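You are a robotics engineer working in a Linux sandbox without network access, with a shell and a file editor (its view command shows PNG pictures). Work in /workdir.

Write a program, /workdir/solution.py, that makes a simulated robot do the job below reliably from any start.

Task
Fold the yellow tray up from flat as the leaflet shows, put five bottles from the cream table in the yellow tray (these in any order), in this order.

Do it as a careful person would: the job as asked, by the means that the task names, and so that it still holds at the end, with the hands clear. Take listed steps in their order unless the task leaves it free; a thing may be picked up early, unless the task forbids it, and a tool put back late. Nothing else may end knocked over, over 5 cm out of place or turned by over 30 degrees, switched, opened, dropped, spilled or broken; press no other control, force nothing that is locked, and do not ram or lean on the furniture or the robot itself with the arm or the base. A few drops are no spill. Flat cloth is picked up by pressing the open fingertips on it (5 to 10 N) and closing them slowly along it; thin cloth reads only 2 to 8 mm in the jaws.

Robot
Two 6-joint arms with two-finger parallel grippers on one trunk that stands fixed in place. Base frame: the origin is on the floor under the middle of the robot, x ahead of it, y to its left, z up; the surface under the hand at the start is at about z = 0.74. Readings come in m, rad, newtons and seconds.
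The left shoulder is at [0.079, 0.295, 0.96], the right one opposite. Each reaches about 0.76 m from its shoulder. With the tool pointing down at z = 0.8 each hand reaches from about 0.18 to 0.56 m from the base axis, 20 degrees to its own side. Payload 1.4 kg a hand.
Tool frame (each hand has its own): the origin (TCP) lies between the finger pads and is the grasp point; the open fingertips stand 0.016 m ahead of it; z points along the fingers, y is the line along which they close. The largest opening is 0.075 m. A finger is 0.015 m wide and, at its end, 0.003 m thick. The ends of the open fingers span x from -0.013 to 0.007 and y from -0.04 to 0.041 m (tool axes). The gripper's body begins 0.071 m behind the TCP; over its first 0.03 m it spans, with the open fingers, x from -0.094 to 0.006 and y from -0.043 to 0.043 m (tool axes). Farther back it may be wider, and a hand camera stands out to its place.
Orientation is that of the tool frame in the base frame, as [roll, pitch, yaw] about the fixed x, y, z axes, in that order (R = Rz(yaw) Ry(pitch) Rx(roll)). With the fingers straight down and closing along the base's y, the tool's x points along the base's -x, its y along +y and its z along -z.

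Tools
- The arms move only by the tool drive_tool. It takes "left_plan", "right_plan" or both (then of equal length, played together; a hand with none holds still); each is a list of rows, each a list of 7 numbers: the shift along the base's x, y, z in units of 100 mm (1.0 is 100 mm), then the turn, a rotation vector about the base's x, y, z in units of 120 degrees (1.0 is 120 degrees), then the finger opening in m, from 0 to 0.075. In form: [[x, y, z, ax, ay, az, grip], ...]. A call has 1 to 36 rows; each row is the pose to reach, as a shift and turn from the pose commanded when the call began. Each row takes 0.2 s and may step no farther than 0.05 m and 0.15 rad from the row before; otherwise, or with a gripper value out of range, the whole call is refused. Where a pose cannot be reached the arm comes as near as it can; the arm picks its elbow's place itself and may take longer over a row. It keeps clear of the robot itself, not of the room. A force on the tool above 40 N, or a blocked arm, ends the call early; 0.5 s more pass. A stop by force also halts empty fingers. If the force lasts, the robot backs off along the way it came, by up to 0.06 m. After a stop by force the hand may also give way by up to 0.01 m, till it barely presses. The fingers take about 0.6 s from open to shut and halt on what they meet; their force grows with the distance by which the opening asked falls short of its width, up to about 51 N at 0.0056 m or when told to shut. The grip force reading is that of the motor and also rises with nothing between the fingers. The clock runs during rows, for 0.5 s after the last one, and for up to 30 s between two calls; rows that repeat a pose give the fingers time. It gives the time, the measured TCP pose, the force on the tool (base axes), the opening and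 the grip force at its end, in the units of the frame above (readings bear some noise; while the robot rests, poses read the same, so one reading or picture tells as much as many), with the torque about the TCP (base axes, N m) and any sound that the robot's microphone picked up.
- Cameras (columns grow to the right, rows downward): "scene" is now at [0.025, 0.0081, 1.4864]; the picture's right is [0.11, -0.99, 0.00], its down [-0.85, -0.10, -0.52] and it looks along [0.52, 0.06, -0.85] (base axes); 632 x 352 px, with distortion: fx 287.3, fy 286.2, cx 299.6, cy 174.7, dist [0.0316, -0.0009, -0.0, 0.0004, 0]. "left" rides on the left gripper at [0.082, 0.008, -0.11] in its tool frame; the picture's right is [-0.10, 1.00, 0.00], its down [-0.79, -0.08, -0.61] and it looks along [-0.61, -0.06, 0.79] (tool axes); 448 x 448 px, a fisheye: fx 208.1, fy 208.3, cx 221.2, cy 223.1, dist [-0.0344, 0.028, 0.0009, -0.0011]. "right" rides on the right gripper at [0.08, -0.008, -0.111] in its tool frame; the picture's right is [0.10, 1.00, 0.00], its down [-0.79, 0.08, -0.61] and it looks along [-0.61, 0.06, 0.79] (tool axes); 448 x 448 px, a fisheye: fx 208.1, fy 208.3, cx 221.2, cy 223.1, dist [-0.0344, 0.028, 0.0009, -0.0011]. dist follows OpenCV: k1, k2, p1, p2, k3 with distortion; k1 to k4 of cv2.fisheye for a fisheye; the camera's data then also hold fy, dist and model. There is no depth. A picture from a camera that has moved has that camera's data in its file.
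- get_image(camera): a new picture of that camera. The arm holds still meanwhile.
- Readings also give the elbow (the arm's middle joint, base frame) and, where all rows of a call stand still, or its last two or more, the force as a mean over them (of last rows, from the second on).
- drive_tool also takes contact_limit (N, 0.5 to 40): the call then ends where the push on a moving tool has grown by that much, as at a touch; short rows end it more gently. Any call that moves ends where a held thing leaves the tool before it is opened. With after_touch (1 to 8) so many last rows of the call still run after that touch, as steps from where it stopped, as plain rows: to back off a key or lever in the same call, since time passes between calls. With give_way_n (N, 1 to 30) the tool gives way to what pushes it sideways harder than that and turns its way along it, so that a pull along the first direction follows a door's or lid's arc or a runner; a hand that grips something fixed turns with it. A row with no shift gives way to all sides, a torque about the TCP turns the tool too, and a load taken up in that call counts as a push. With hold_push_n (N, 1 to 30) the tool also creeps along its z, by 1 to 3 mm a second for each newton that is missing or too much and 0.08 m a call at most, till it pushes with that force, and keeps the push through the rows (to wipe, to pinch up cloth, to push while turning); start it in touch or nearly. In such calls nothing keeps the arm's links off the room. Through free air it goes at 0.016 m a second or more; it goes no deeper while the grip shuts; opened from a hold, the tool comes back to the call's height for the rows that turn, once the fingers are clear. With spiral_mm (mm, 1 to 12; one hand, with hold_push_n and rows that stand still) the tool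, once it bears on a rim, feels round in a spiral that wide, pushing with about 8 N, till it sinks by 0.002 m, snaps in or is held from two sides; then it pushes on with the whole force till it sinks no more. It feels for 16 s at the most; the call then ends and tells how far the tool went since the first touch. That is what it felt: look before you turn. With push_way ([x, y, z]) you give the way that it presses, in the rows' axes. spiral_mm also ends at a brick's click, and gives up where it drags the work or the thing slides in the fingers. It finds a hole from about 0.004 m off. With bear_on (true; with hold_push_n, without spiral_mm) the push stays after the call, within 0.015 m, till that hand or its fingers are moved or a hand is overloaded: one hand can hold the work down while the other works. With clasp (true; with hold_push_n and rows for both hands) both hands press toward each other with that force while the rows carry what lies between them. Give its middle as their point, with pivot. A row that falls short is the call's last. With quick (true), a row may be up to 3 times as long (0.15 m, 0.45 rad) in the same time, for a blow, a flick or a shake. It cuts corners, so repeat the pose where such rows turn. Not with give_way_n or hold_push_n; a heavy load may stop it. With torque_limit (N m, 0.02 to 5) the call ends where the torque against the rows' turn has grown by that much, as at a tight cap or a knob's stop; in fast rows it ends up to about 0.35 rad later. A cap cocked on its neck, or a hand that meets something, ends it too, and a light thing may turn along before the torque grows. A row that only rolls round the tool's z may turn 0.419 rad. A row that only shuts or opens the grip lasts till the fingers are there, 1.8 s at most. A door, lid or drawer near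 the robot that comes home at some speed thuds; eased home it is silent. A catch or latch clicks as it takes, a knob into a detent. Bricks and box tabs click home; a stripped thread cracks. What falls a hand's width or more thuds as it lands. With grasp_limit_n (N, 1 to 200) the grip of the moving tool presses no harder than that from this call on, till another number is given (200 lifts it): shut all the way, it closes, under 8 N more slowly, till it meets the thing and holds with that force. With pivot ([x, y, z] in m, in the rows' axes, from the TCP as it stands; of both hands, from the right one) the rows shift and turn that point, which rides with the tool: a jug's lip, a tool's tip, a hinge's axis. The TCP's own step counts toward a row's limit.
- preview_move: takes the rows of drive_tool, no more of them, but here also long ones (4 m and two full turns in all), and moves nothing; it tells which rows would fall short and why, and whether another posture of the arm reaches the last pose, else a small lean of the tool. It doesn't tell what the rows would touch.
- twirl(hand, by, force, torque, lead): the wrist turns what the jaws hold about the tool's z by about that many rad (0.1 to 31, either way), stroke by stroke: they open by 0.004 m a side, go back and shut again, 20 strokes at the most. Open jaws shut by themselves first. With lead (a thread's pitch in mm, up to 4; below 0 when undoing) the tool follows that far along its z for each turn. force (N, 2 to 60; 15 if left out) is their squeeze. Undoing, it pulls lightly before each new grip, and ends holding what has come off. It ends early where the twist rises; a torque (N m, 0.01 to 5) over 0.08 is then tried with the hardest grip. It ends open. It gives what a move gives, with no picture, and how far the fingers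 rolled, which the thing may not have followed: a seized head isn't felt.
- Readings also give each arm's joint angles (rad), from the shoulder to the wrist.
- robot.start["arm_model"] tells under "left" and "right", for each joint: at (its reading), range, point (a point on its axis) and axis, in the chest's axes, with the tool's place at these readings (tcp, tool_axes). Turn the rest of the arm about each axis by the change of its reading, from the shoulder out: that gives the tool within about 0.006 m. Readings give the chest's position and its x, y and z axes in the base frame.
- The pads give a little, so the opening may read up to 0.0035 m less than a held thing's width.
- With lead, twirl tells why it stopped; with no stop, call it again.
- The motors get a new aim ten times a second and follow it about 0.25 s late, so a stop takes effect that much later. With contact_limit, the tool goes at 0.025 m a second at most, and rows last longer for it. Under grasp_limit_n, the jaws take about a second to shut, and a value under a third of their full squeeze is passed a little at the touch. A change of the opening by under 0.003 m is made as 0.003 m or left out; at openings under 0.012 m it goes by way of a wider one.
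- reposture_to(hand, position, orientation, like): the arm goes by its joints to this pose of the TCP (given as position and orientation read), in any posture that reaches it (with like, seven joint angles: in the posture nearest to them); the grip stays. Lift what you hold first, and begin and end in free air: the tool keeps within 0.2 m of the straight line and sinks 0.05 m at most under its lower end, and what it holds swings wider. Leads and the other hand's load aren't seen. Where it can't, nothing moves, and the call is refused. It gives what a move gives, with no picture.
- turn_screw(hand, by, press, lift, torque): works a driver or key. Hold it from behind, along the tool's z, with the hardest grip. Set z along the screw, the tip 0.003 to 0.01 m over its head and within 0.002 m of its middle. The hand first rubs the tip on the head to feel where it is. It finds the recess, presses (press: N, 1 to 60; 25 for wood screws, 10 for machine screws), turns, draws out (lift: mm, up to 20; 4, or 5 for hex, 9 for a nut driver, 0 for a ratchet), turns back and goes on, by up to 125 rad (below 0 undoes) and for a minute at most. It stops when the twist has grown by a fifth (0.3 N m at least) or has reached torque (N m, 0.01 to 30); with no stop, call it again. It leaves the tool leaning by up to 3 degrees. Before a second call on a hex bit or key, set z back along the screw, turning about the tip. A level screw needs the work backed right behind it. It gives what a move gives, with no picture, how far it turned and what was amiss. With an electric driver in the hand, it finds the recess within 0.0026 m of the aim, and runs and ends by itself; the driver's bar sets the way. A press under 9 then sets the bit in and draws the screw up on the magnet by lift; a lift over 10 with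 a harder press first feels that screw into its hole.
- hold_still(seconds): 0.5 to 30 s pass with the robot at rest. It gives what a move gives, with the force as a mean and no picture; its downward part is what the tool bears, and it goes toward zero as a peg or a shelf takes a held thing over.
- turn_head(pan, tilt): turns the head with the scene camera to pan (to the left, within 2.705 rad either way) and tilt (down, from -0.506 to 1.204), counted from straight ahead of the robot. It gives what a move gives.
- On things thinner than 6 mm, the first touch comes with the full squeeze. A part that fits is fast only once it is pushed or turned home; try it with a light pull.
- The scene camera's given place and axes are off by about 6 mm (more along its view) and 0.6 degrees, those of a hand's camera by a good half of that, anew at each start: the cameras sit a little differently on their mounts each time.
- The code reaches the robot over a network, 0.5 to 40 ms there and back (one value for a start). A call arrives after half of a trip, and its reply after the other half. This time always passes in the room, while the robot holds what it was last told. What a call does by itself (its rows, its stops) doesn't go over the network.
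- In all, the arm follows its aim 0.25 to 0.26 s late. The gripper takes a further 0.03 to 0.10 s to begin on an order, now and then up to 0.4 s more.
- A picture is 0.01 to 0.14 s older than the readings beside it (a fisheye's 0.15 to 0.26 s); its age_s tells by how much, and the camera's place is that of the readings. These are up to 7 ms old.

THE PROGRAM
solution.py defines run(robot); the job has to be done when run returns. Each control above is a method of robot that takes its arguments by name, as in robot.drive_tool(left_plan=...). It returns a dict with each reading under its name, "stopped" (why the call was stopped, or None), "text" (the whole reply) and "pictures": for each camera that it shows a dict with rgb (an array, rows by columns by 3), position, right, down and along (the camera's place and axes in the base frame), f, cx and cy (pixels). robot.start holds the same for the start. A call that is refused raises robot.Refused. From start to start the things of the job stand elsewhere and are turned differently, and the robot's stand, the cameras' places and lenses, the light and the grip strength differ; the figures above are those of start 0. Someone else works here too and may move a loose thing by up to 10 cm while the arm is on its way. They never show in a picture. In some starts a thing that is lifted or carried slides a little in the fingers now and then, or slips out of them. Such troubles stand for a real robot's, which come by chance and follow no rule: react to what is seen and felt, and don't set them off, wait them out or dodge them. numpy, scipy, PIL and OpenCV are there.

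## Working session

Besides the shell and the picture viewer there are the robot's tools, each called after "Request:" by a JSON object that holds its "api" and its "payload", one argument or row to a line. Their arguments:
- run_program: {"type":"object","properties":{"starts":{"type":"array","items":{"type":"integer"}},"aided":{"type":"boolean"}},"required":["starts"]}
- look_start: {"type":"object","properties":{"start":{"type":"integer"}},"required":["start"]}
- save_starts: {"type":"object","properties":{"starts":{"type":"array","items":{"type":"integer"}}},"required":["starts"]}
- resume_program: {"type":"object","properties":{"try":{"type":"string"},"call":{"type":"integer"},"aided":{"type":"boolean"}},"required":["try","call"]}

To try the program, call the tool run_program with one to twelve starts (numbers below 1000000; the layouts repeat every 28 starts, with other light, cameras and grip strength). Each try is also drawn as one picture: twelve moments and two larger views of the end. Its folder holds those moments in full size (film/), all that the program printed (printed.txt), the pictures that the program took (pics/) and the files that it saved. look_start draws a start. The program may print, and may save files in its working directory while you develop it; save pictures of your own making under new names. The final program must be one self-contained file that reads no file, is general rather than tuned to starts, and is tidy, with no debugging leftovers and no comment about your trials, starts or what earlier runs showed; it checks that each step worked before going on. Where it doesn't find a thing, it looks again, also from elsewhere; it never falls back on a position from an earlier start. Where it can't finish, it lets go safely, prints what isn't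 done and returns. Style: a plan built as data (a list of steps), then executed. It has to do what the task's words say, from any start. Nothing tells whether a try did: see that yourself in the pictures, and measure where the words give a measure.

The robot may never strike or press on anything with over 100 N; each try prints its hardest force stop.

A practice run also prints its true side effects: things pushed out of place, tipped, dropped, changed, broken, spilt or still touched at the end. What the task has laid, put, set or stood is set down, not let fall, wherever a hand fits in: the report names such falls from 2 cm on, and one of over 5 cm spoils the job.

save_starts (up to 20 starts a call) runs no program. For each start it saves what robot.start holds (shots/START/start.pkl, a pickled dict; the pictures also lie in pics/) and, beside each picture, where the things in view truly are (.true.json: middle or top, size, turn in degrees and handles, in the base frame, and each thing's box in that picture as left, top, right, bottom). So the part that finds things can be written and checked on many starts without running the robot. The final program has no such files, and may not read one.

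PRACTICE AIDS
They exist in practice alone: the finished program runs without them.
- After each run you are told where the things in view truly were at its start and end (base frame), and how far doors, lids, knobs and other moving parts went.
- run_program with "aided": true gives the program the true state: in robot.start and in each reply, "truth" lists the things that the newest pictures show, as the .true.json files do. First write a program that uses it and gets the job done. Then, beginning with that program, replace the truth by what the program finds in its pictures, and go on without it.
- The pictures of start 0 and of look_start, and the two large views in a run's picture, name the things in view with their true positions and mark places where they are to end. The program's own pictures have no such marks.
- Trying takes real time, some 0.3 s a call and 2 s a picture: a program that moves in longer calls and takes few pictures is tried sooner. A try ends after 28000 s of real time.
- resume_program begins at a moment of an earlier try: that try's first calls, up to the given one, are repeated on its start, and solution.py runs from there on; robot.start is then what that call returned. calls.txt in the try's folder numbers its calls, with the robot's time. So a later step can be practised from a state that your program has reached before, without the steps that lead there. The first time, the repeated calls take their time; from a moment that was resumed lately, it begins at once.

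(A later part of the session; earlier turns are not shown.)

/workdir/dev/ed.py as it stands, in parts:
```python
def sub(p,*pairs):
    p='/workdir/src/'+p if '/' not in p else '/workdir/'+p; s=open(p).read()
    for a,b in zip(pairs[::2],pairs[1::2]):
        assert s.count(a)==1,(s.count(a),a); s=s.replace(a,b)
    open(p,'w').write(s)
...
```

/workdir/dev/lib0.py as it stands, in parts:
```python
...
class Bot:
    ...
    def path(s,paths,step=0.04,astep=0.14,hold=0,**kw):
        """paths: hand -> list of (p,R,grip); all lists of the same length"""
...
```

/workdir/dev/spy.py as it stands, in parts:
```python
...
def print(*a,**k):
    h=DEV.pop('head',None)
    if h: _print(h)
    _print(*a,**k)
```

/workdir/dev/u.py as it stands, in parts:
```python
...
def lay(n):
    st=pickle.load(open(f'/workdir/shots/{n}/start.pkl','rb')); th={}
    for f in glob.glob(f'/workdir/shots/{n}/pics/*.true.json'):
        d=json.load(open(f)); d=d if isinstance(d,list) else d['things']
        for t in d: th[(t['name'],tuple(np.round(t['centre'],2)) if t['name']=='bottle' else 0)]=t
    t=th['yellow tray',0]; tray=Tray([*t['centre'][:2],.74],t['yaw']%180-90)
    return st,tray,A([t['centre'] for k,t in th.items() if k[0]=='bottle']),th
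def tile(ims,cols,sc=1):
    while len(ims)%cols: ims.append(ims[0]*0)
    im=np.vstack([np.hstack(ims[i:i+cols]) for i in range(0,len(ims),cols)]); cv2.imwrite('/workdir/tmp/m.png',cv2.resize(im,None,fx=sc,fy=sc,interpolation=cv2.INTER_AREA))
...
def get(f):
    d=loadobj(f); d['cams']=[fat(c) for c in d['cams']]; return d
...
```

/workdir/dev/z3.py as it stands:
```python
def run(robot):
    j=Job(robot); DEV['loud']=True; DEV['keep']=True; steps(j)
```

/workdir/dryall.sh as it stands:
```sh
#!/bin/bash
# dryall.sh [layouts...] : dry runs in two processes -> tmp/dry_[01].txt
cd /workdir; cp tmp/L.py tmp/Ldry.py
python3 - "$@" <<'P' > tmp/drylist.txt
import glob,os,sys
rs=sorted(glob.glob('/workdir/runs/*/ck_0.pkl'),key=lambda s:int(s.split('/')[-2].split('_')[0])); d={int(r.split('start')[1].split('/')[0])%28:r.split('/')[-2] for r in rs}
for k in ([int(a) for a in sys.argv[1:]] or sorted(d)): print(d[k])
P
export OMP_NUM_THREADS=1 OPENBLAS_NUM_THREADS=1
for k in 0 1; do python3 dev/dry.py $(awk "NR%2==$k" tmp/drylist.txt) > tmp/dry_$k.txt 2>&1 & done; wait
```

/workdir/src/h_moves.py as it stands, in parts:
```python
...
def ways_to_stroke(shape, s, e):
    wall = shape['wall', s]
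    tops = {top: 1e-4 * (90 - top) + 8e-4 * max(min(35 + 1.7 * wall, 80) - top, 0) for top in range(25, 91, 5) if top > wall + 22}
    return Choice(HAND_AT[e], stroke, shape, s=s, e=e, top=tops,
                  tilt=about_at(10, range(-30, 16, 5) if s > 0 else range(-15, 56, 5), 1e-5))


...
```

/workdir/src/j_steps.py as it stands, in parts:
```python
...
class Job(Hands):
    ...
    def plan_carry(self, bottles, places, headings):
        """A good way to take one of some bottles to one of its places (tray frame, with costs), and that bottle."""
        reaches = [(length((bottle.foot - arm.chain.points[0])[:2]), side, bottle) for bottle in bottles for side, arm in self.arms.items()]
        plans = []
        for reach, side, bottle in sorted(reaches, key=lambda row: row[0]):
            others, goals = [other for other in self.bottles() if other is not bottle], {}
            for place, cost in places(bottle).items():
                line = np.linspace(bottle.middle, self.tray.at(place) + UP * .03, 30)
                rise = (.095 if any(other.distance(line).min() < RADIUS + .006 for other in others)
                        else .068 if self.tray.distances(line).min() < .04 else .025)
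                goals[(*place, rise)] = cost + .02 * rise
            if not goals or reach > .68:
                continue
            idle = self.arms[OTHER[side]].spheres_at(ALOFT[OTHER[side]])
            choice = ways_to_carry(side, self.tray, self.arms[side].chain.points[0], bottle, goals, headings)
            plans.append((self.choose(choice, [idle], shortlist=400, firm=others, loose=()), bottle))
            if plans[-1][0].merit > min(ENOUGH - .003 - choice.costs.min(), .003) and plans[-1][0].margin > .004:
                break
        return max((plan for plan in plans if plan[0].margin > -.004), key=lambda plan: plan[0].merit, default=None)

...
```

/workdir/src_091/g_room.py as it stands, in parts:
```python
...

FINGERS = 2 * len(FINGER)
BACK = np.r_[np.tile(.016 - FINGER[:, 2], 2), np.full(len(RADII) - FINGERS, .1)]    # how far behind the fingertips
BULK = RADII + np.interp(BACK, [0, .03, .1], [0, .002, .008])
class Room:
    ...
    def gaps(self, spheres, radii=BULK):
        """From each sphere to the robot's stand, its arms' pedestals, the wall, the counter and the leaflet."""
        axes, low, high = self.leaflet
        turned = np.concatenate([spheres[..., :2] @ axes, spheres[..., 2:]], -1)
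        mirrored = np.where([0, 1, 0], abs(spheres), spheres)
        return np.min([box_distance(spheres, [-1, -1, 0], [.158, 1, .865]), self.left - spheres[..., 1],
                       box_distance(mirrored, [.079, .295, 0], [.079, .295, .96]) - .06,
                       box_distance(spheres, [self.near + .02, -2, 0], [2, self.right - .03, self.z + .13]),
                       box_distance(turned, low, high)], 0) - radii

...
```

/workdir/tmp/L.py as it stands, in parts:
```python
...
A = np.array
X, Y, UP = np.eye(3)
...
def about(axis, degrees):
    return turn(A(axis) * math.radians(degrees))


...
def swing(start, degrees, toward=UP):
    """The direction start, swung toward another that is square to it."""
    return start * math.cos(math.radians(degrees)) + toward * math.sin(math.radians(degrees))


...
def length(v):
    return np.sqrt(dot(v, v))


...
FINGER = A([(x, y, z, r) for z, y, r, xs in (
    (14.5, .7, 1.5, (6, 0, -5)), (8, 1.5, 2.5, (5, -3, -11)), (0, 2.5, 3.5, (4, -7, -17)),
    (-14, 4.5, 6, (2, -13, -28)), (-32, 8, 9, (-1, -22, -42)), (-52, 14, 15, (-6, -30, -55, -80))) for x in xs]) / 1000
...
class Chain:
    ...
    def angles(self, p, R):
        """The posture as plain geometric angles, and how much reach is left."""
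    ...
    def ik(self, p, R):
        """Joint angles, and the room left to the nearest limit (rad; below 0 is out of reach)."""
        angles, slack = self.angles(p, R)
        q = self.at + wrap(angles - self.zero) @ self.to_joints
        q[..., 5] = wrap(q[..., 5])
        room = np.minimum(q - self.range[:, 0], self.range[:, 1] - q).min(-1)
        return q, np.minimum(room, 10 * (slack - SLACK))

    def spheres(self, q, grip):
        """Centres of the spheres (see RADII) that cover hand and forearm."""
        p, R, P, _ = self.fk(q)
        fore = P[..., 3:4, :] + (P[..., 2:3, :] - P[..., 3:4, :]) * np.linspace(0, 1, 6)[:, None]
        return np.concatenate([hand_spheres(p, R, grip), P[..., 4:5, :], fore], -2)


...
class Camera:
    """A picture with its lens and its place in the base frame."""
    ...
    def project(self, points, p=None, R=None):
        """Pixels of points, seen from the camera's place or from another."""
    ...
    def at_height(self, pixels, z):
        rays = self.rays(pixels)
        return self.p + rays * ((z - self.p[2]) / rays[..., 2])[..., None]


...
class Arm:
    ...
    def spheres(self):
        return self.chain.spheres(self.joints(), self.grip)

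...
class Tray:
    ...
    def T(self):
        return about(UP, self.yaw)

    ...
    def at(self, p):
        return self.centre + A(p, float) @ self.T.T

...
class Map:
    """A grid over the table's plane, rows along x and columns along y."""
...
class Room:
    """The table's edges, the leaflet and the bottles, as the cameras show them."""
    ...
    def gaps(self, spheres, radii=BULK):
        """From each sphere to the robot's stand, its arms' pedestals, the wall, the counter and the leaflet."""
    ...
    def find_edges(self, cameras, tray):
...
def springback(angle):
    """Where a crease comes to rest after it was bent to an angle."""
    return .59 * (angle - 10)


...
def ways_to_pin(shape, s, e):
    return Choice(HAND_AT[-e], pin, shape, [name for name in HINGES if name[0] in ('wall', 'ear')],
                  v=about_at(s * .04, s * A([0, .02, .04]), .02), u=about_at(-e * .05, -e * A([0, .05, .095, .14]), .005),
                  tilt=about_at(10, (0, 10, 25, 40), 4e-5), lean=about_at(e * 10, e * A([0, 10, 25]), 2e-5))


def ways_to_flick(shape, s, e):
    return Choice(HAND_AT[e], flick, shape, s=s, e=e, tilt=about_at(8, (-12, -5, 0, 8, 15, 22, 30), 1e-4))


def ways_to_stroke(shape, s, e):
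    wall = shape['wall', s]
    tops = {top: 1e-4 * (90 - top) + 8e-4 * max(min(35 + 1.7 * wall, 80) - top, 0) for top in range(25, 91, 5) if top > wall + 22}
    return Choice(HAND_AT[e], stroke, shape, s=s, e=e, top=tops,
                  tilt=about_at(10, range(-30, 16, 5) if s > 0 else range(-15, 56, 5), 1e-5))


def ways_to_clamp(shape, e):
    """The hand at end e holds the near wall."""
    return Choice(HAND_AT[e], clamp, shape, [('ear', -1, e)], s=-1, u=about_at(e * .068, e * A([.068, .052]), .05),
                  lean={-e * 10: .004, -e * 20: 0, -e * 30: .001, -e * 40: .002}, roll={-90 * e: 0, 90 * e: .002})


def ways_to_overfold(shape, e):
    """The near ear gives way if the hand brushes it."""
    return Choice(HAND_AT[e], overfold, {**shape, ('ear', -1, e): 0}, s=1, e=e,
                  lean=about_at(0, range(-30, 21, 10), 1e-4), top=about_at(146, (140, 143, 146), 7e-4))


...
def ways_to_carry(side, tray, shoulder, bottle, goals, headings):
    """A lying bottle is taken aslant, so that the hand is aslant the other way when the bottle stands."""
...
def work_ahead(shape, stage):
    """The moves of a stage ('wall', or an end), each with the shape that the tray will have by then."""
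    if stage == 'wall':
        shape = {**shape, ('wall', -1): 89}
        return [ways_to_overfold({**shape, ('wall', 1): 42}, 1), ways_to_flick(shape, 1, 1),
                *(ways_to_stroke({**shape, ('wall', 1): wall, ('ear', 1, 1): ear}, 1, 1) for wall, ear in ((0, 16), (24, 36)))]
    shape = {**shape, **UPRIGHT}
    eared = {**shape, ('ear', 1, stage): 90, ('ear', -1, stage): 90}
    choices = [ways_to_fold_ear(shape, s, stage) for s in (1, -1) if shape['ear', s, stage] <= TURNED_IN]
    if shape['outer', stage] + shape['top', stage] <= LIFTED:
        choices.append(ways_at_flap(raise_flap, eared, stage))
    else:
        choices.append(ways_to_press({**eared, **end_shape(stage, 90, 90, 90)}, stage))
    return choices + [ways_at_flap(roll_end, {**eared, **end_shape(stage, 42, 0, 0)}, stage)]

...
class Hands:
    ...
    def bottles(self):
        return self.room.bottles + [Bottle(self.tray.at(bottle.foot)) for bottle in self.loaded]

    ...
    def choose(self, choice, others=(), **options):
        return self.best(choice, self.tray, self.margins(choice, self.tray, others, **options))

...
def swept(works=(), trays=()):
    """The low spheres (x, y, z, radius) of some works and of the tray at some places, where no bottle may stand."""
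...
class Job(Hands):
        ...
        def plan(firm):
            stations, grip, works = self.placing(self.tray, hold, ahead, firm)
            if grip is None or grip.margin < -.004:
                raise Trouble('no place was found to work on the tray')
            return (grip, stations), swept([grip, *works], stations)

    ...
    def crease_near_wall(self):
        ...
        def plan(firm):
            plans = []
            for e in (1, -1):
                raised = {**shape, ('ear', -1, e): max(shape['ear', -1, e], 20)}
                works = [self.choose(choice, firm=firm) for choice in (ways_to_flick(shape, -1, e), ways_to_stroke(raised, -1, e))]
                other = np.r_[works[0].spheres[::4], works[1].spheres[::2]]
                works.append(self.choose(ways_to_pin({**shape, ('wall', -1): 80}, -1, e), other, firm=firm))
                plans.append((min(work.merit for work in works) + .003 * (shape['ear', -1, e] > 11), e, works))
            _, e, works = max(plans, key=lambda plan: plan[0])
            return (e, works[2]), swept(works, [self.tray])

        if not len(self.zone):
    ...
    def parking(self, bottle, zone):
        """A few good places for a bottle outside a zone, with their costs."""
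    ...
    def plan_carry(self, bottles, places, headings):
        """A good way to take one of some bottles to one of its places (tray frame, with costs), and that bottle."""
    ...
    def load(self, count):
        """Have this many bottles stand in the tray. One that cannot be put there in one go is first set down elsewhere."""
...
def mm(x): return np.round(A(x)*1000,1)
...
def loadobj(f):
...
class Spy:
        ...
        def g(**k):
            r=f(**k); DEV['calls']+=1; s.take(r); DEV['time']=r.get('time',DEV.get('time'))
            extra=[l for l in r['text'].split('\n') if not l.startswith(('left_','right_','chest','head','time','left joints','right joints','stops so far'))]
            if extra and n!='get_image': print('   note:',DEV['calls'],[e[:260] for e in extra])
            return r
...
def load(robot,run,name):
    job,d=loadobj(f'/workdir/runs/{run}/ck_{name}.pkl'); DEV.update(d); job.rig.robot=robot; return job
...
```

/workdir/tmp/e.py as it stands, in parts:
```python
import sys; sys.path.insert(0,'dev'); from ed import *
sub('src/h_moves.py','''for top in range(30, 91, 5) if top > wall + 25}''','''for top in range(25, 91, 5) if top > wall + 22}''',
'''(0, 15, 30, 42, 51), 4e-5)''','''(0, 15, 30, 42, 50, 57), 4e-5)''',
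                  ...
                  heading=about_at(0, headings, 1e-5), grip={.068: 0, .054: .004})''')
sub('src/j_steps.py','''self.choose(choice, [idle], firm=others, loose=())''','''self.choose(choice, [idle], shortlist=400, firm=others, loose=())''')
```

```bash
cd /workdir && ls shots/20/pics; python3 - <<'P'
exec(open('/workdir/dev/u.py').read())
ims=[]
for n in (20,23):
    st,tray,b,th=lay(n)
    im=st['pictures']['scene']['rgb'][:,:,::-1]
    ims.append(cv2.resize(im[0:260,150:470],None,fx=2.5,fy=2.5,interpolation=cv2.INTER_CUBIC))
    print([k for k in th])
tile(ims,2)
P
```

```text
000_left.json
000_left.png
000_left.true.json
000_right.json
000_right.png
000_right.true.json
000_scene.json
000_scene.png
000_scene.true.json
[('yellow tray', 0), ('bottle', (np.float64(0.4), np.float64(-0.03), np.float64(0.78))), ('yellow tray inside', 0), ('bottle', (np.float64(0.42), np.float64(0.43), np.float64(0.78))), ('bottle', (np.float64(0.73), np.float64(0.41), np.float64(0.78))), ('bottle', (np.float64(0.64), np.float64(-0.07), np.float64(0.78))), ('bottle', (np.float64(0.49), np.float64(0.49), np.float64(0.78))), ('yellow tray left front ear', 0), ('yellow tray right front ear', 0), ('yellow tray front wall', 0), ('yellow tray left outer wall', 0), ('yellow tray left wall top', 0), ('yellow tray left inner wall', 0), ('yellow tray right wall top', 0), ('yellow tray right inner wall', 0), ('yellow tray right outer wall', 0)]
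[('yellow tray', 0), ('bottle', (np.float64(0.46), np.float64(0.46), np.float64(0.78))), ('yellow tray inside', 0), ('bottle', (np.float64(0.64), np.float64(0.47), np.float64(0.78))), ('bottle', (np.float64(0.53), np.float64(0.49), np.float64(0.78))), ('bottle', (np.float64(0.48), np.float64(-0.09), np.float64(0.78))), ('bottle', (np.float64(0.68), np.float64(0.02), np.float64(0.78))), ('yellow tray back wall', 0), ('yellow tray left back ear', 0), ('yellow tray left inner wall', 0), ('yellow tray left wall top', 0), ('yellow tray left outer wall', 0), ('yellow tray right back ear', 0), ('yellow tray left front ear', 0), ('deer card', 0), ('yellow tray right outer wall', 0)]
```

View /workdir/tmp/m.png

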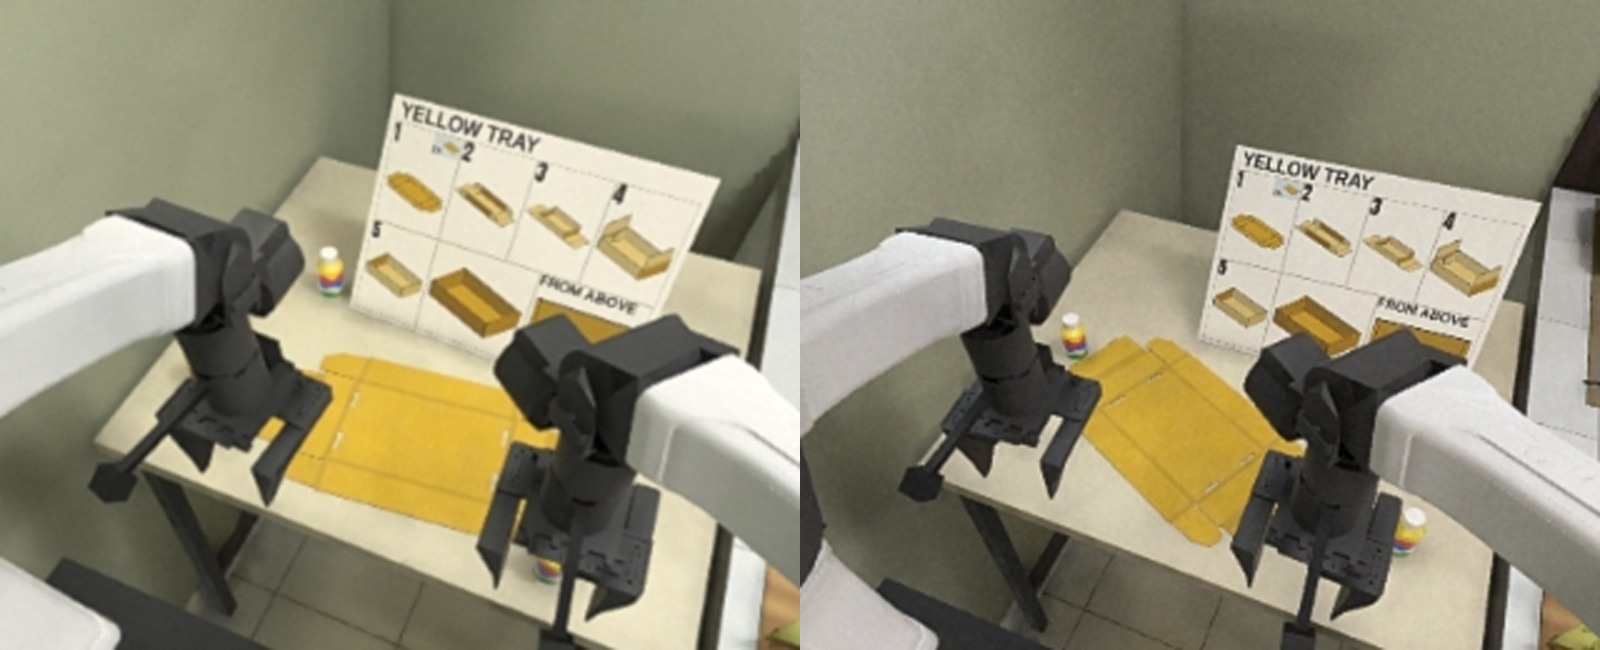

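```bash
cd /workdir && python3 - <<'P'
exec(open('/workdir/dev/u.py').read())
for n,px in ((20,[(352,305),(395,93),(720,180)]),(23,[(398,340),(437,146),(740,203)])):
    st,tray,b,th=lay(n); cam=Camera(st['pictures']['scene']); px=(A(px)+.5)/2.5-.5+[150,0]
    foot=cam.at_height(px[0],.74)
    def pts(x):
        R=about(UP,x[0]); up=R@swing(UP,x[1],X); return A([foot+up*x[2],foot+up*x[2]-R[:,1]*x[3]])
    r=least_squares(lambda x:(cam.project(pts(x))-px[1:]).ravel(),[0,10,.25,.4]); print(n,foot,r.x,r.fun)
P
```

```text
20 [0.6974 0.3607 0.74  ] [-3.3165 27.3742  0.2945  0.4127] [ 0. -0.  0. -0.]
23 [0.755  0.2817 0.74  ] [ 0.9604 28.9498  0.3041  0.4235] [-0. -0. -0. -0.]
```

```bash
cd /workdir && python3 - <<'P'
import sys; sys.path.insert(0,'dev')
from ed import *
sub('src/g_room.py',"""        turned = np.concatenate([spheres[..., :2] @ axes, spheres[..., 2:]], -1)
""","""        turned = np.concatenate([spheres[..., :2] @ axes - [LEAN, 0] * np.maximum(spheres[..., 2:] - self.z, 0), spheres[..., 2:]], -1)
""","""FINGERS = 2 * len(FINGER)
""","""LEAN = .35              # how far the leaflet leans back at the least, for its height
FINGERS = 2 * len(FINGER)
""")
P
cat dev/ed.py; ./mk3.sh dev/z3.py; python3 - <<'P'
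exec(open('/workdir/dev/u.py').read())
for r in ('084_start20','084_start23'):
    j,d=loadobj(f'runs/{r}/ck_0.pkl'); R,lo,hi=j.room.leaflet; print(R@A([lo[0],hi[1]]),R@lo[:2],j.tray.centre,[b.foot for b in j.room.bottles], j.room.left)
P
time ./dryall.sh 20 23; cat tmp/dry_0.txt tmp/dry_1.txt
```

```text
def sub(p,*pairs):
    p='/workdir/src/'+p if '/' not in p else '/workdir/'+p; s=open(p).read()
    for a,b in zip(pairs[::2],pairs[1::2]):
        assert s.count(a)==1,(s.count(a),a); s=s.replace(a,b)
    open(p,'w').write(s)
def cut(p,a,b,new):
    p='/workdir/src/'+p if '/' not in p else '/workdir/'+p; s=open(p).read(); assert s.count(a)==1,(s.count(a),a)
    i=s.index(a); j=s.index(b,i+1) if b else len(s); open(p,'w').write(s[:i]+new+s[j:])
[0.7282 0.3485] [ 0.713  -0.0864] [0.5322 0.1566 0.74  ] [array([ 0.4111, -0.0468,  0.74  ]), array([0.445 , 0.4191, 0.74  ]), array([0.5112, 0.4756, 0.74  ]), array([ 0.6451, -0.0906,  0.74  ]), array([0.7501, 0.3873, 0.74  ])] 0.5606191346319954
[0.7663 0.2961] [ 0.7818 -0.1465] [0.5624 0.2449 0.74  ] [array([ 0.4925, -0.0959,  0.74  ]), array([0.4672, 0.4619, 0.74  ]), array([0.6914, 0.0197, 0.74  ]), array([0.6504, 0.4682, 0.74  ]), array([0.545 , 0.4899, 0.74  ])] 0.5769193139918842
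084_start23 BAD3 57s (0.56 0.24 -26) parklt15 parklt15 parklt42 pi fl | !!crease the near wall: the left hand had no room to stroke!! | pi | !!crease the near wall: the left hand had no room to stroke!! | pi | !!crease the near wall: the left hand had no room to stroke!! |
084_start20 BAD3 101s (0.53 0.16 4) pi fl st70 st90 | parklt15 parkrt15 parklt15 cl (0.47 0.19 18) fl st55 st80 ov140 (0.47 0.12 18) fo fo | cl (0.45 0.08 -18) fo fo ra | cl (0.45 0.08 -18) ra ro | pr cl (0.45 0.08 -18) ro | pr Blt15 Blt0 Brt15 parkrt42 Blt30 !!put bottle 5 in the tray: no way was found to move a bottle!! | !!put bottle 5 in the tray: no way was found to move a bottle!! | !!put bottle 5 in the tray: no way was found to move a bottle!! |
real	1m42.155s
user	1m23.984s
sys	1m12.751s
```

```bash
cd /workdir && cat > dev/q20.py <<'P'
exec(open('/workdir/dev/u.py').read())
class R:
    class Refused(Exception): pass
run=sys.argv[1]
j=load(R(),run,'0'); vars(j).update(loadobj(f'/workdir/tmp/dry_{run}.pkl'))
print([b.foot for b in j.room.bottles], j.tray.centre, j.tray.yaw)
b=j.room.bottles[0]; side='left'; chain=j.arms[side].chain
spots=j.parking(b,A([[*b.middle,.04]])); goals={(*p,.025):c for p,c in spots.items()}; print([j.tray.at(p) for p in spots])
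ch=ways_to_carry(side,j.tray,chain.points[0],b,goals,(-45,0,45))
q,room=chain.ik(j.tray.at(ch.p),j.tray.T@ch.R); sp=chain.spheres(q,ch.grip); g=j.room.gaps(sp)
m=np.min([room.min(1)/10,ch.own,g.min((1,2))],0)
for i in np.argsort(-m)[:12]:
    k=np.unravel_index(g[i].argmin(),g[i].shape); s=ch.settings[i]
    print({a:np.round(v,2) for a,v in s.items() if a in('azimuth','tilt','heading','grip')},'reach',mm(room[i].min()/10),room[i].argmin(),'own',mm(ch.own[i]),'room',mm(g[i].min()),k,sp[i][k])
P
python3 dev/q20.py 084_start20
```

```text
[array([0.7501, 0.3873, 0.74  ])] [0.4501 0.0816 0.74  ] -18.0
[array([0.4852, 0.3366, 0.74  ]), array([0.4652, 0.4166, 0.74  ]), array([0.4852, 0.2766, 0.74  ]), array([0.5252, 0.3766, 0.74  ])]
{'azimuth': np.float64(7.2), 'tilt': np.int64(57), 'heading': np.int64(0), 'grip': np.float64(0.05)} reach 0.1 21 own 2.5 room 4.0 (np.int64(2), np.int64(30)) [0.7455 0.356  0.8137]
{'azimuth': np.float64(7.2), 'tilt': np.int64(57), 'heading': np.int64(45), 'grip': np.float64(0.05)} reach 0.1 21 own 2.5 room 4.0 (np.int64(2), np.int64(30)) [0.7455 0.356  0.8137]
{'azimuth': np.float64(7.2), 'tilt': np.int64(57), 'heading': np.int64(45), 'grip': np.float64(0.05)} reach 0.1 21 own 2.5 room 4.0 (np.int64(2), np.int64(30)) [0.7455 0.356  0.8137]
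{'azimuth': np.float64(7.2), 'tilt': np.int64(57), 'heading': np.int64(0), 'grip': np.float64(0.05)} reach 0.1 21 own 2.5 room 4.0 (np.int64(2), np.int64(30)) [0.7455 0.356  0.8137]
{'azimuth': np.float64(7.2), 'tilt': np.int64(57), 'heading': np.int64(-45), 'grip': np.float64(0.05)} reach 0.1 21 own 2.5 room 4.0 (np.int64(2), np.int64(30)) [0.7455 0.356  0.8137]
{'azimuth': np.float64(7.2), 'tilt': np.int64(57), 'heading': np.int64(45), 'grip': np.float64(0.05)} reach 0.1 21 own 2.5 room 4.0 (np.int64(2), np.int64(30)) [0.7455 0.356  0.8137]
{'azimuth': np.float64(7.2), 'tilt': np.int64(57), 'heading': np.int64(0), 'grip': np.float64(0.05)} reach 0.1 21 own 2.5 room 4.0 (np.int64(2), np.int64(30)) [0.7455 0.356  0.8137]
{'azimuth': np.float64(7.2), 'tilt': np.int64(57), 'heading': np.int64(-45), 'grip': np.float64(0.05)} reach 0.1 21 own 2.5 room 4.0 (np.int64(2), np.int64(30)) [0.7455 0.356  0.8137]
{'azimuth': np.float64(7.2), 'tilt': np.int64(57), 'heading': np.int64(-45), 'grip': np.float64(0.05)} reach 0.1 21 own 2.5 room 4.0 (np.int64(2), np.int64(30)) [0.7455 0.356  0.8137]
{'azimuth': np.float64(7.2), 'tilt': np.int64(57), 'heading': np.int64(0), 'grip': np.float64(0.05)} reach 0.1 21 own 2.5 room 4.0 (np.int64(2), np.int64(30)) [0.7455 0.356  0.8137]
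{'azimuth': np.float64(7.2), 'tilt': np.int64(57), 'heading': np.int64(45), 'grip': np.float64(0.05)} reach 0.1 21 own 2.5 room 4.0 (np.int64(2), np.int64(30)) [0.7455 0.356  0.8137]
{'azimuth': np.float64(25.2), 'tilt': np.int64(57), 'heading': np.int64(-45), 'grip': np.float64(0.05)} reach 8.6 21 own 2.5 room -0.2 (np.int64(2), np.int64(29)) [0.7473 0.3551 0.8011]
```

```bash
cd /workdir && cat >> dev/q20.py <<'P'
_c=j.choose
def ch2(*a,**k):
    w=_c(*a,**k); print(w.side,w.margin,w.setting,len(a[0].settings)); return w
j.choose=ch2
print(length((b.foot-chain.points[0])[:2]))
print(j.plan_carry(j.room.bottles, lambda bottle: j.parking(bottle, A([[*bottle.middle, .04]])), (-45, 0, 45)))
P
python3 dev/q20.py 084_start20 | tail -4
```

```text
{'azimuth': np.float64(7.2), 'tilt': np.int64(57), 'heading': np.int64(45), 'grip': np.float64(0.05)} reach 0.1 21 own 2.5 room 4.0 (np.int64(2), np.int64(30)) [0.7455 0.356  0.8137]
{'azimuth': np.float64(25.2), 'tilt': np.int64(57), 'heading': np.int64(-45), 'grip': np.float64(0.05)} reach 8.6 21 own 2.5 room -0.2 (np.int64(2), np.int64(29)) [0.7473 0.3551 0.8011]
0.6954509948886792
None
```

```bash
cd /workdir && python3 - <<'P'
exec(open('/workdir/dev/u.py').read())
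ims=[]
for n in (20,23,26,27):
    st,tray,b,th=lay(n); cam=Camera(st['pictures']['scene'])
    im=cam.rgb[:,:,::-1].copy(); k=3
    im=cv2.resize(im[0:352,130:360],None,fx=2,fy=2,interpolation=cv2.INTER_CUBIC); im=(255*(im/255.)**.6).astype(np.uint8)
    room=Room(tray); cams=[Camera(st['pictures'][c]) for c in('scene','left','right')]
    try: room.find_edges([cam,cam],tray)
    except Trouble as t: print(t)
    print(n,room.left)
    for z,col in((.74,(255,0,0)),(0,(0,0,255))):
        for dy in (0,.03):
            px=(cam.project(np.c_[np.linspace(0,1.1,40),np.full(40,room.left+dy),np.full(40,z)])-[130,0]+.5)*2-.5
            for p in px[::2]: cv2.circle(im,tuple((p*16).astype(int).tolist()),16,col,-1,shift=4)
    ims.append(im)
tile(ims,4)
P
```

```text
20 0.5690000000000008
23 0.5360000000000008
26 0.4580000000000008
27 0.33000000000000085
```

View /workdir/tmp/m.png

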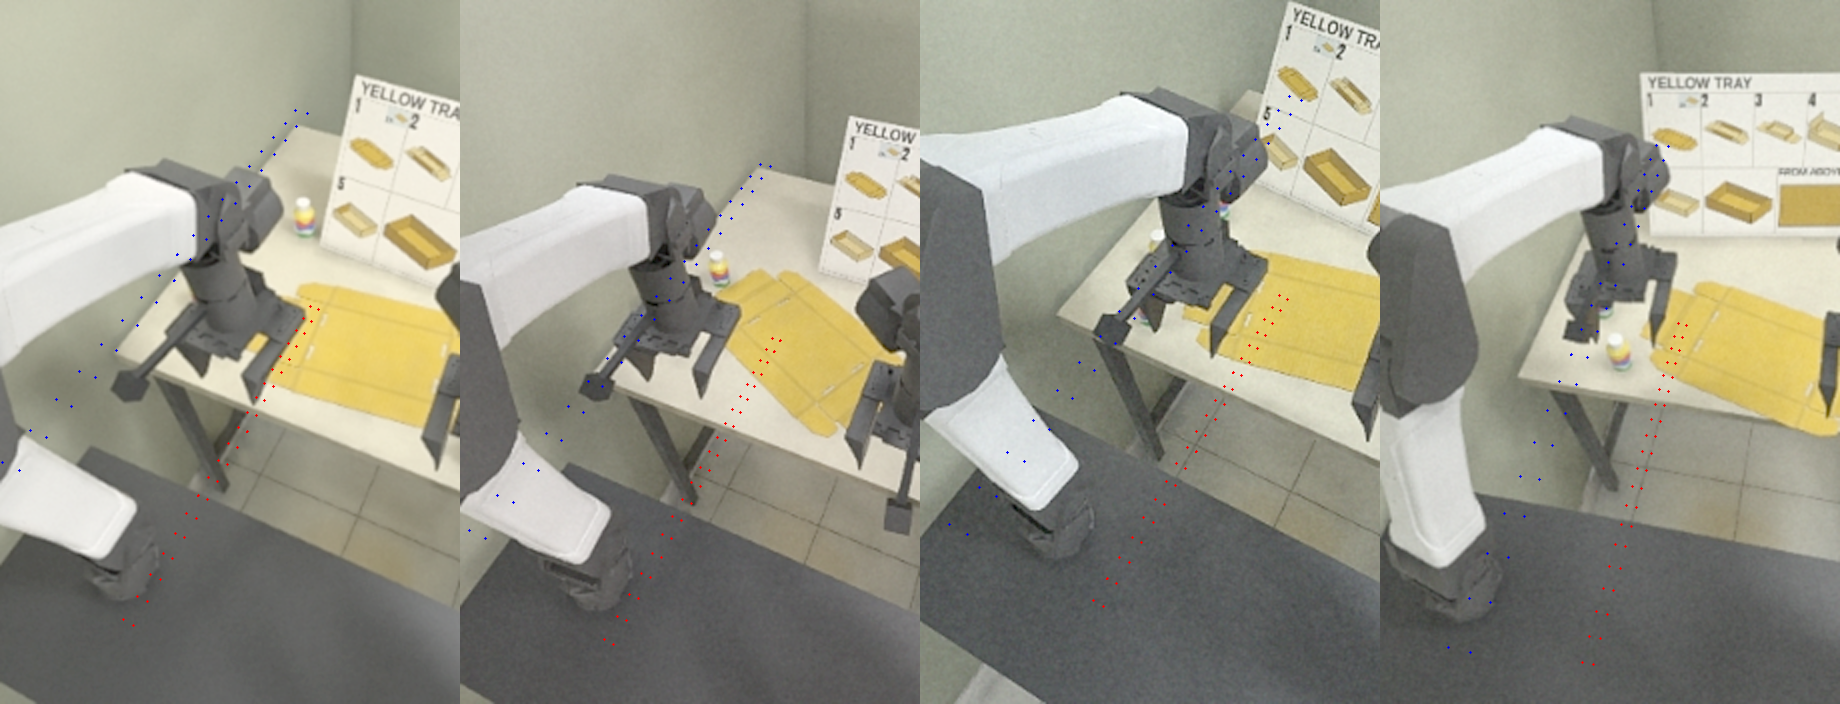

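```bash
cd /workdir && python3 - <<'P'
exec(open('/workdir/dev/u.py').read())
ims=[]
for r in ('091_start27','084_start23','091_start54'):
    j,d=loadobj(f'runs/{r}/ck_0.pkl'); fs=sorted(glob.glob(f'runs/{r}/x_*.pkl')); 
    x=get(fs[0]); cam=x['cams'][0]; cam.p,cam.R=j.rig.scene; print(fs[0],j.room.left,j.room.near)
    # view of the wall plane region projected on floor plane and table plane
    for z,x0 in ((0,.4),(.74,.2)):
        m=Map([x0,j.room.left-.2],[x0+.7,j.room.left+.2],z,.001); px=cam.project(m.points).astype(np.float32)
        im=cv2.remap(cam.rgb,px[...,0],px[...,1],cv2.INTER_CUBIC)[:,:,::-1].copy(); im=(255*(im/255.)**.6).astype(np.uint8)
        for k in (200,230,260): im[::6,k]=(0,0,255)
        ims.append(im[::-1,::-1])
tile(ims,6,.75)
P
```

```text
runs/091_start27/x_036.pkl 0.4281840679540969 0.3813487917186782
runs/084_start23/x_036.pkl 0.5769193139918842 0.3443703966752285
runs/091_start54/x_036.pkl 0.5732216548409554 0.32959350831180556
```

View /workdir/tmp/m.png

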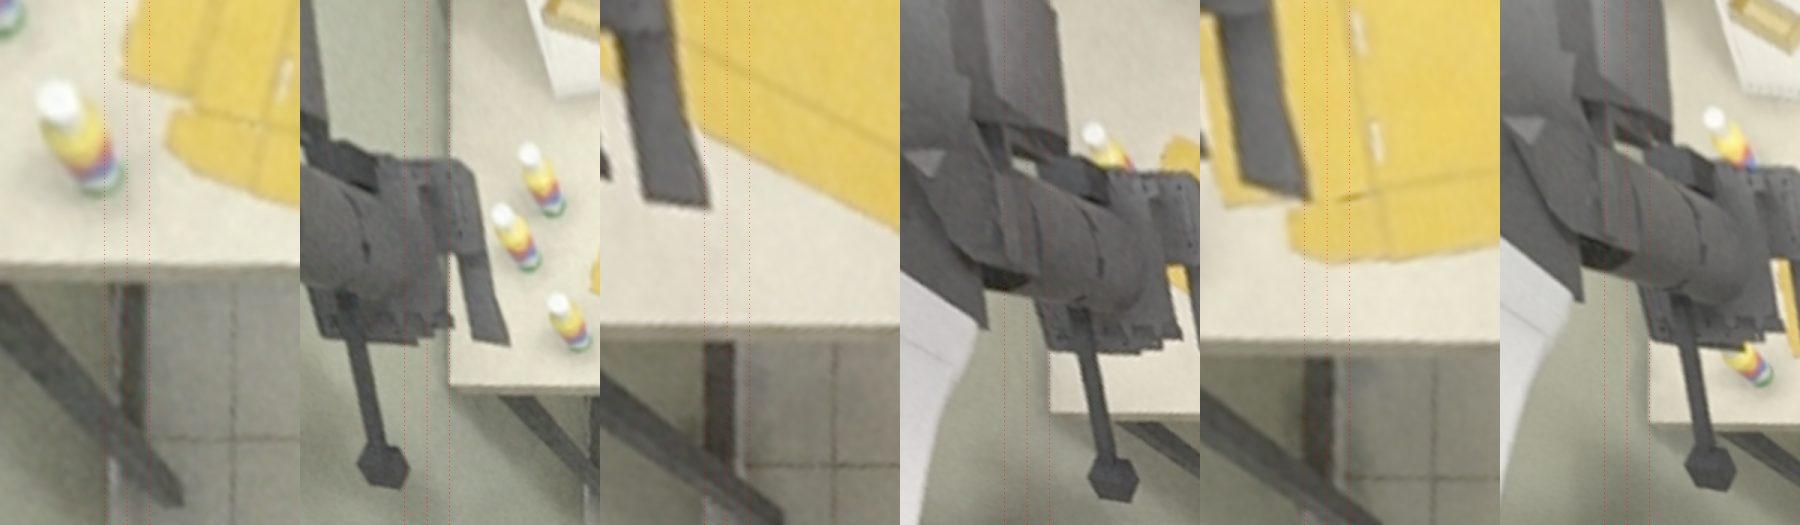

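```bash
cd /workdir && python3 - <<'P'
import sys; sys.path.insert(0,'dev')
from ed import *
sub('g_room.py',"self.left - spheres[..., 1],","self.left + .01 - spheres[..., 1],")
sub('j_steps.py',"reach > .68:","reach > .72:")
sub('h_moves.py',"range(-15, 56, 5)","range(-15, 61, 5)")
P
./mk3.sh dev/z3.py; time ./dryall.sh 20 23 26 27; cat tmp/dry_0.txt tmp/dry_1.txt
```

```text
084_start23 BAD1 269s (0.56 0.24 -26) parklt15 parklt15 parklt42 pi fl st35:3 st60:3 st60:0 st60:0 st60:0 st60:0 st60:0 st60:0 !!crease the near wall: the wall does not stay up!! | parklt15 pi st75 | parklt15 parklt50 parkrt15 parkrt15 cl:-3 (0.46 0.13 30) | cl (0.44 0.13 18) fl st60 st90 ov140 (0.44 0.13 18) fo fo | cl (0.46 0.09 -30) fo fo ra | cl (0.44 0.09 -18) ra ro | pr cl (0.44 0.09 -18) ro | pr Brt42 Blt0 Brt15 Blt42:0 parklt57:2 Blt15:2 |
091_start27 OK 256s (0.52 0.02 -15) parklt42 parkrt50:2 parklt42 cl:-1 st90:0 Blt30:0 Blt42:0 parkrt50 Brt30:-2
084_start20 OK 194s (0.53 0.16 4) parklt15 parkrt15 parklt15 parkrt42 parklt57:0 Blt15:2
091_start54 OK 155s (0.52 0.18 9) parklt15 parkrt15 parklt15 parklt42 parkrt50
real	8m47.120s
user	7m18.875s
sys	6m45.851s
```

```bash
cd /workdir && python3 - <<'P'
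import sys; sys.path.insert(0,'dev')
from ed import *
sub('h_moves.py',"for top in range(25, 91, 5) if top > wall + 22}","for top in range(25, 91, 5) if springback(top) > wall + 4}")
sub('j_steps.py',"""                raised = {**shape, ('ear', -1, e): max(shape['ear', -1, e], 20)}
                works = [self.choose(choice, firm=firm) for choice in (ways_to_flick(shape, -1, e), ways_to_stroke(raised, -1, e))]
                other = np.r_[works[0].spheres[::4], works[1].spheres[::2]]
                works.append(self.choose(ways_to_pin({**shape, ('wall', -1): 80}, -1, e), other, firm=firm))
                plans.append((min(work.merit for work in works) + .003 * (shape['ear', -1, e] > 11), e, works))
            _, e, works = max(plans, key=lambda plan: plan[0])
            return (e, works[2]), swept(works, [self.tray])
""","""                works = [self.choose(choice, firm=firm) for choice in ways_to_crease(shape, -1, e)]
                other = np.concatenate([work.spheres[::3] for work in works])
                works.append(self.choose(ways_to_pin({**shape, ('wall', -1): 80}, -1, e), other, firm=firm))
                plans.append((min(work.merit for work in works) + .003 * (shape['ear', -1, e] > 11), e, works))
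            _, e, works = max(plans, key=lambda plan: plan[0])
            return (e, works[-1]), swept(works, [self.tray])
""")
sub('h_moves.py',"""def ways_to_clamp(shape, e):""","""def ways_to_crease(shape, s, e):
    \"\"\"The moves that it is likely to take to crease a wall.\"\"\"
    return [ways_to_flick(shape, s, e),
            *(ways_to_stroke({**shape, ('wall', s): wall, ('ear', s, e): ear}, s, e) for wall, ear in ((0, 16), (24, 36)))]


def ways_to_clamp(shape, e):""","""        return [ways_to_overfold({**shape, ('wall', 1): 42}, 1), ways_to_flick(shape, 1, 1),
                *(ways_to_stroke({**shape, ('wall', 1): wall, ('ear', 1, 1): ear}, 1, 1) for wall, ear in ((0, 16), (24, 36)))]
""","""        return [ways_to_overfold({**shape, ('wall', 1): 42}, 1), *ways_to_crease(shape, 1, 1)]
""")
P
./mk3.sh dev/z3.py; cp tmp/L.py tmp/Ldry.py; export OMP_NUM_THREADS=1 OPENBLAS_NUM_THREADS=1 MALLOC_MMAP_THRESHOLD_=1000000000 MALLOC_TRIM_THRESHOLD_=2000000000; time python3 dev/dry.py -v 084_start23 | cut -c1-330 | sed 's/np.float64//g; s/np.int64//g'
```

```text
bottle [0.4672 0.4619 0.74  ] [0.4194 0.3289 0.74  ] {'bottle': <__main__.Bottle object at 0x7f4ac6a436b0>, 'goal': ((-0.16554615854222027), (0.009973434308902783), (0.0), 0.025), 'azimuth': (48.687472788001955), 'tilt': 15, 'heading': 0, 'grip': 0.068} 8
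bottle [0.545  0.4899 0.74  ] [0.3794 0.0289 0.74  ] {'bottle': <__main__.Bottle object at 0x7f4ac6a431d0>, 'goal': ((-0.06507467709257074), (-0.2755182142822822), (0.0), 0.068), 'azimuth': (48.38077215260321), 'tilt': 15, 'heading': 0, 'grip': 0.068} 8
bottle [0.6504 0.4682 0.74  ] [ 0.4594 -0.1711  0.74  ] {'bottle': <__main__.Bottle object at 0x7f4aaf19fe30>, 'goal': ((0.09696148995173082), (-0.41744876268392533), (0.0), 0.095), 'azimuth': (42.90194215895295), 'tilt': 50, 'heading': 0, 'grip': 0.068} 8
right pin {'v': (-0.04), 'u': (-0.14), 'tilt': 10, 'lean': (25)} 8
left flick {'s': -1, 'e': 1, 'tilt': 22} 8
left stroke {'s': -1, 'e': 1, 'top': 35, 'tilt': 55} 3
left stroke {'s': -1, 'e': 1, 'top': 60, 'tilt': 60} 3
left stroke {'s': -1, 'e': 1, 'top': 75, 'tilt': 60} 7
bottle [0.4194 0.3289 0.74  ] [0.4394 0.4489 0.74  ] {'bottle': <__main__.Bottle object at 0x7f4ab1493470>, 'goal': ((-0.20217018189415997), (0.12598498939509473), (0.0), 0.025), 'azimuth': (31.603449362115658), 'tilt': 15, 'heading': 0, 'grip': 0.068} 8
bottle [0.3794 0.0289 0.74  ] [ 0.3994 -0.0711  0.74  ] {'bottle': <__main__.Bottle object at 0x7f4ac6a431d0>, 'goal': ((-0.0018794397100203248), (-0.3555579667316938), (0.0), 0.025), 'azimuth': (-13.3441277810405), 'tilt': 15, 'heading': 0, 'grip': 0.068} 8
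bottle [ 0.4925 -0.0959  0.74  ] [ 0.5394 -0.1511  0.74  ] {'bottle': <__main__.Bottle object at 0x7f4ab1490e30>, 'goal': ((0.1591783962615422), (-0.3633280035499649), (0.0), 0.025), 'azimuth': (52.261570490206985), 'tilt': 15, 'heading': 45, 'grip': 0.068} 8
left clamp {'s': -1, 'u': (0.052), 'lean': -10, 'roll': -90} -3
bottle [ 0.3994 -0.0711  0.74  ] [ 0.3794 -0.1711  0.74  ] {'bottle': <__main__.Bottle object at 0x7f4ac6a431d0>, 'goal': ((-0.2236121593216773), (-0.21730762113533164), (0.0), 0.025), 'azimuth': (4.017412343015229), 'tilt': 15, 'heading': 0, 'grip': 0.068} 8
right clamp {'s': -1, 'u': (-0.068), 'lean': 20, 'roll': 90} 5
left flick {'s': 1, 'e': 1, 'tilt': 8} 8
left stroke {'s': 1, 'e': 1, 'top': 60, 'tilt': -10} 8
left stroke {'s': 1, 'e': 1, 'top': 90, 'tilt': -10} 8
left overfold {'s': 1, 'e': 1, 'lean': -10, 'top': 140} 8
left fold_ear {'s': 1, 'e': 1, 'lean': 15, 'roll': 90} 8
left fold_ear {'s': -1, 'e': 1, 'lean': 25, 'roll': 90} 8
left clamp {'s': -1, 'u': (0.068), 'lean': -20, 'roll': -90} 8
right fold_ear {'s': 1, 'e': -1, 'lean': 15, 'roll': 90} 8
right fold_ear {'s': -1, 'e': -1, 'lean': 25, 'roll': 90} 5
right raise_flap {'e': -1, 'tilt': 30} 8
right clamp {'s': -1, 'u': (-0.068), 'lean': 10, 'roll': 90} 8
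left raise_flap {'e': 1, 'tilt': 10} 8
left roll_end {'e': 1, 'tilt': 10} 8
left press_ridge {'e': 1, 'tilt': 0, 'roll': 90} 8
left clamp {'s': -1, 'u': (0.068), 'lean': -20, 'roll': -90} 8
right roll_end {'e': -1, 'tilt': 20} 8
right press_ridge {'e': -1, 'tilt': 0, 'roll': 90} 8
bottle [ 0.3794 -0.1711  0.74  ] [0.3989 0.0413 0.743 ] {'bottle': <__main__.Bottle object at 0x7f4ab153a8d0>, 'goal': (-0.027, -0.064, 0.003, 0.068), 'azimuth': (-49.99792402817116), 'tilt': 42, 'heading': -20, 'grip': 0.068} 8
bottle [0.4394 0.4489 0.74  ] [0.4385 0.1631 0.743 ] {'bottle': <__main__.Bottle object at 0x7f4ab153b470>, 'goal': (-0.027, 0.064, 0.003, 0.068), 'azimuth': (39.45503981320083), 'tilt': 0, 'heading': 0, 'grip': 0.068} 8
bottle [ 0.5394 -0.1511  0.74  ] [0.4503 0.0247 0.743 ] {'bottle': <__main__.Bottle object at 0x7f4aaf1c6210>, 'goal': (0.027, -0.064, 0.003, 0.068), 'azimuth': (35.271286156758116), 'tilt': 15, 'heading': 0, 'grip': 0.068} 7
bottle [ 0.4594 -0.1711  0.74  ] [0.4898 0.1464 0.743 ] {'bottle': <__main__.Bottle object at 0x7f4aaf3867b0>, 'goal': (0.027, 0.064, 0.003, 0.095), 'azimuth': (-31.714162155779658), 'tilt': 42, 'heading': 0, 'grip': 0.068} -1
bottle [0.6914 0.0197 0.74  ] [ 0.3994 -0.0711  0.74  ] {'bottle': <__main__.Bottle object at 0x7f4aaf385c70>, 'goal': ((0.008190260838584451), (-0.17077711110485644), (0.0), 0.068), 'azimuth': (-23.93135522947588), 'tilt': 57, 'heading': 45, 'grip': 0.068} 3
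bottle [ 0.3994 -0.0711  0.74  ] [0.4444 0.0939 0.743 ] {'bottle': <__main__.Bottle object at 0x7f4aaf3fbdd0>, 'goal': (0, 0, 0.003, 0.095), 'azimuth': (-29.560487217404592), 'tilt': 15, 'heading': 0, 'grip': 0.068} 2
084_start23 OK 186s (0.56 0.24 -26) parklt15 parklt15 parklt50 pi fl st35:3 st60:3 st75 | parklt15 parklt15 parkrt15 cl:-3 (0.46 0.13 30) | parkrt15 cl (0.44 0.13 18) fl st60 st90 ov140 (0.44 0.13 18) fo fo | cl (0.46 0.09 -30) fo fo ra | cl (0.44 0.09 -18) ra ro | pr cl (0.44 0.09 -18) ro | pr Brt42 Blt0 Brt15 Blt42:0 parklt57:
real	3m8.020s
user	2m52.149s
sys	0m14.631s
```

```bash
cd /workdir && ps aux --sort=-%cpu | head -4 | cut -c1-150; cat > dev/q23.py <<'P'
exec(open('/workdir/dev/u.py').read())
class R:
    class Refused(Exception): pass
j=load(R(),sys.argv[1],'0'); j.tray.angles.update({('wall',-1):40,('ear',-1,1):34})
for e in (1,-1):
  ch=ways_to_clamp(j.tray.angles,e); chain=j.arms[ch.side].chain
  q,room=chain.ik(j.tray.at(ch.p),j.tray.T@ch.R); sp=chain.spheres(q,ch.grip); g=j.room.gaps(sp)
  m=np.min([room.min(1)/10,ch.own,g.min((1,2))],0)
  for i in np.argsort(-m)[:7]:
    k=np.unravel_index(g[i].argmin(),g[i].shape); s=ch.settings[i]
    print(e,{a:float(v) for a,v in s.items()},'reach',mm(room[i].min()/10),room[i].argmin(),q[i][room[i].argmin()].round(2),'own',mm(ch.own[i]),'room',mm(g[i].min()),k[1])
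print(chain.range)
P
python3 dev/q23.py 084_start23
```

```text
USER       PID %CPU %MEM    VSZ   RSS TTY      STAT START   TIME COMMAND
root     12882  0.6  0.0      0     0 ?        I    19:22   0:33 [kdamond.0]
root         1  0.2  0.3  64036 12780 ?        S<Ll 08:45   1:41 /process_api --firecracker-init --addr 0.0.0.0:2024 --max-ws-buffer-size 32768 --bloc
1 {'s': -1.0, 'u': 0.052, 'lean': -10.0, 'roll': -90.0} reach -3.3 2 [-0.04  0.85  1.49  0.89  1.42 -2.09] own 20.8 room 131.4 53
1 {'s': -1.0, 'u': 0.068, 'lean': -10.0, 'roll': -90.0} reach -6.5 2 [-0.08  0.88  1.43  0.92  1.42 -2.12] own 20.8 room 117.1 53
1 {'s': -1.0, 'u': 0.068, 'lean': -10.0, 'roll': 90.0} reach 5.7 4 [-0.19  1.3   0.68  1.27  1.43  0.9 ] own -8.7 room 110.5 54
1 {'s': -1.0, 'u': 0.052, 'lean': -10.0, 'roll': 90.0} reach 15.6 4 [-0.16  1.22  0.83  1.19  1.43  0.93] own -11.1 room 125.7 54
1 {'s': -1.0, 'u': 0.052, 'lean': -20.0, 'roll': -90.0} reach -11.9 2 [-0.11  0.94  1.31  1.09  1.28 -2.18] own 9.9 room 114.7 53
1 {'s': -1.0, 'u': 0.068, 'lean': -20.0, 'roll': -90.0} reach -14.9 2 [-0.14  0.98  1.23  1.13  1.29 -2.21] own 13.8 room 100.5 53
1 {'s': -1.0, 'u': 0.052, 'lean': -20.0, 'roll': 90.0} reach -10.3 4 [-0.21  1.55  0.24  1.58  1.3   0.86] own -16.4 room 98.3 54
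-1 {'s': -1.0, 'u': -0.068, 'lean': 40.0, 'roll': 90.0} reach -10.4 0 [ 0.9   1.4   0.24  0.81  1.44 -0.15] own -0.1 room 82.9 60
-1 {'s': -1.0, 'u': -0.052, 'lean': 40.0, 'roll': 90.0} reach -25.8 0 [ 0.91  1.41  0.24  0.81  1.45 -0.15] own -15.0 room 74.7 60
-1 {'s': -1.0, 'u': -0.068, 'lean': 30.0, 'roll': 90.0} reach -54.0 0 [ 0.91  1.38  0.24  1.    1.48 -0.16] own 4.2 room 81.0 60
-1 {'s': -1.0, 'u': -0.052, 'lean': 30.0, 'roll': 90.0} reach -69.5 0 [ 0.92  1.39  0.24  1.    1.48 -0.16] own -2.3 room 80.1 60
-1 {'s': -1.0, 'u': -0.068, 'lean': 20.0, 'roll': -90.0} reach -90.8 2 [0.92 1.42 0.49 0.89 1.51 2.97] own -10.8 room 83.4 60
-1 {'s': -1.0, 'u': -0.068, 'lean': 10.0, 'roll': -90.0} reach -90.9 2 [0.92 1.51 0.24 1.22 1.54 2.97] own -9.0 room 81.0 60
-1 {'s': -1.0, 'u': -0.052, 'lean': 20.0, 'roll': -90.0} reach -91.3 2 [0.92 1.54 0.24 1.01 1.51 2.97] own -10.8 room 74.8 60
[[-2.5831  3.0194]
 [-1.5359  2.0595]
 [ 0.0349  3.0543]
 [-1.5359  1.5359]
 [ 0.0349  3.1067]
 [-2.0595  2.0595]]
```

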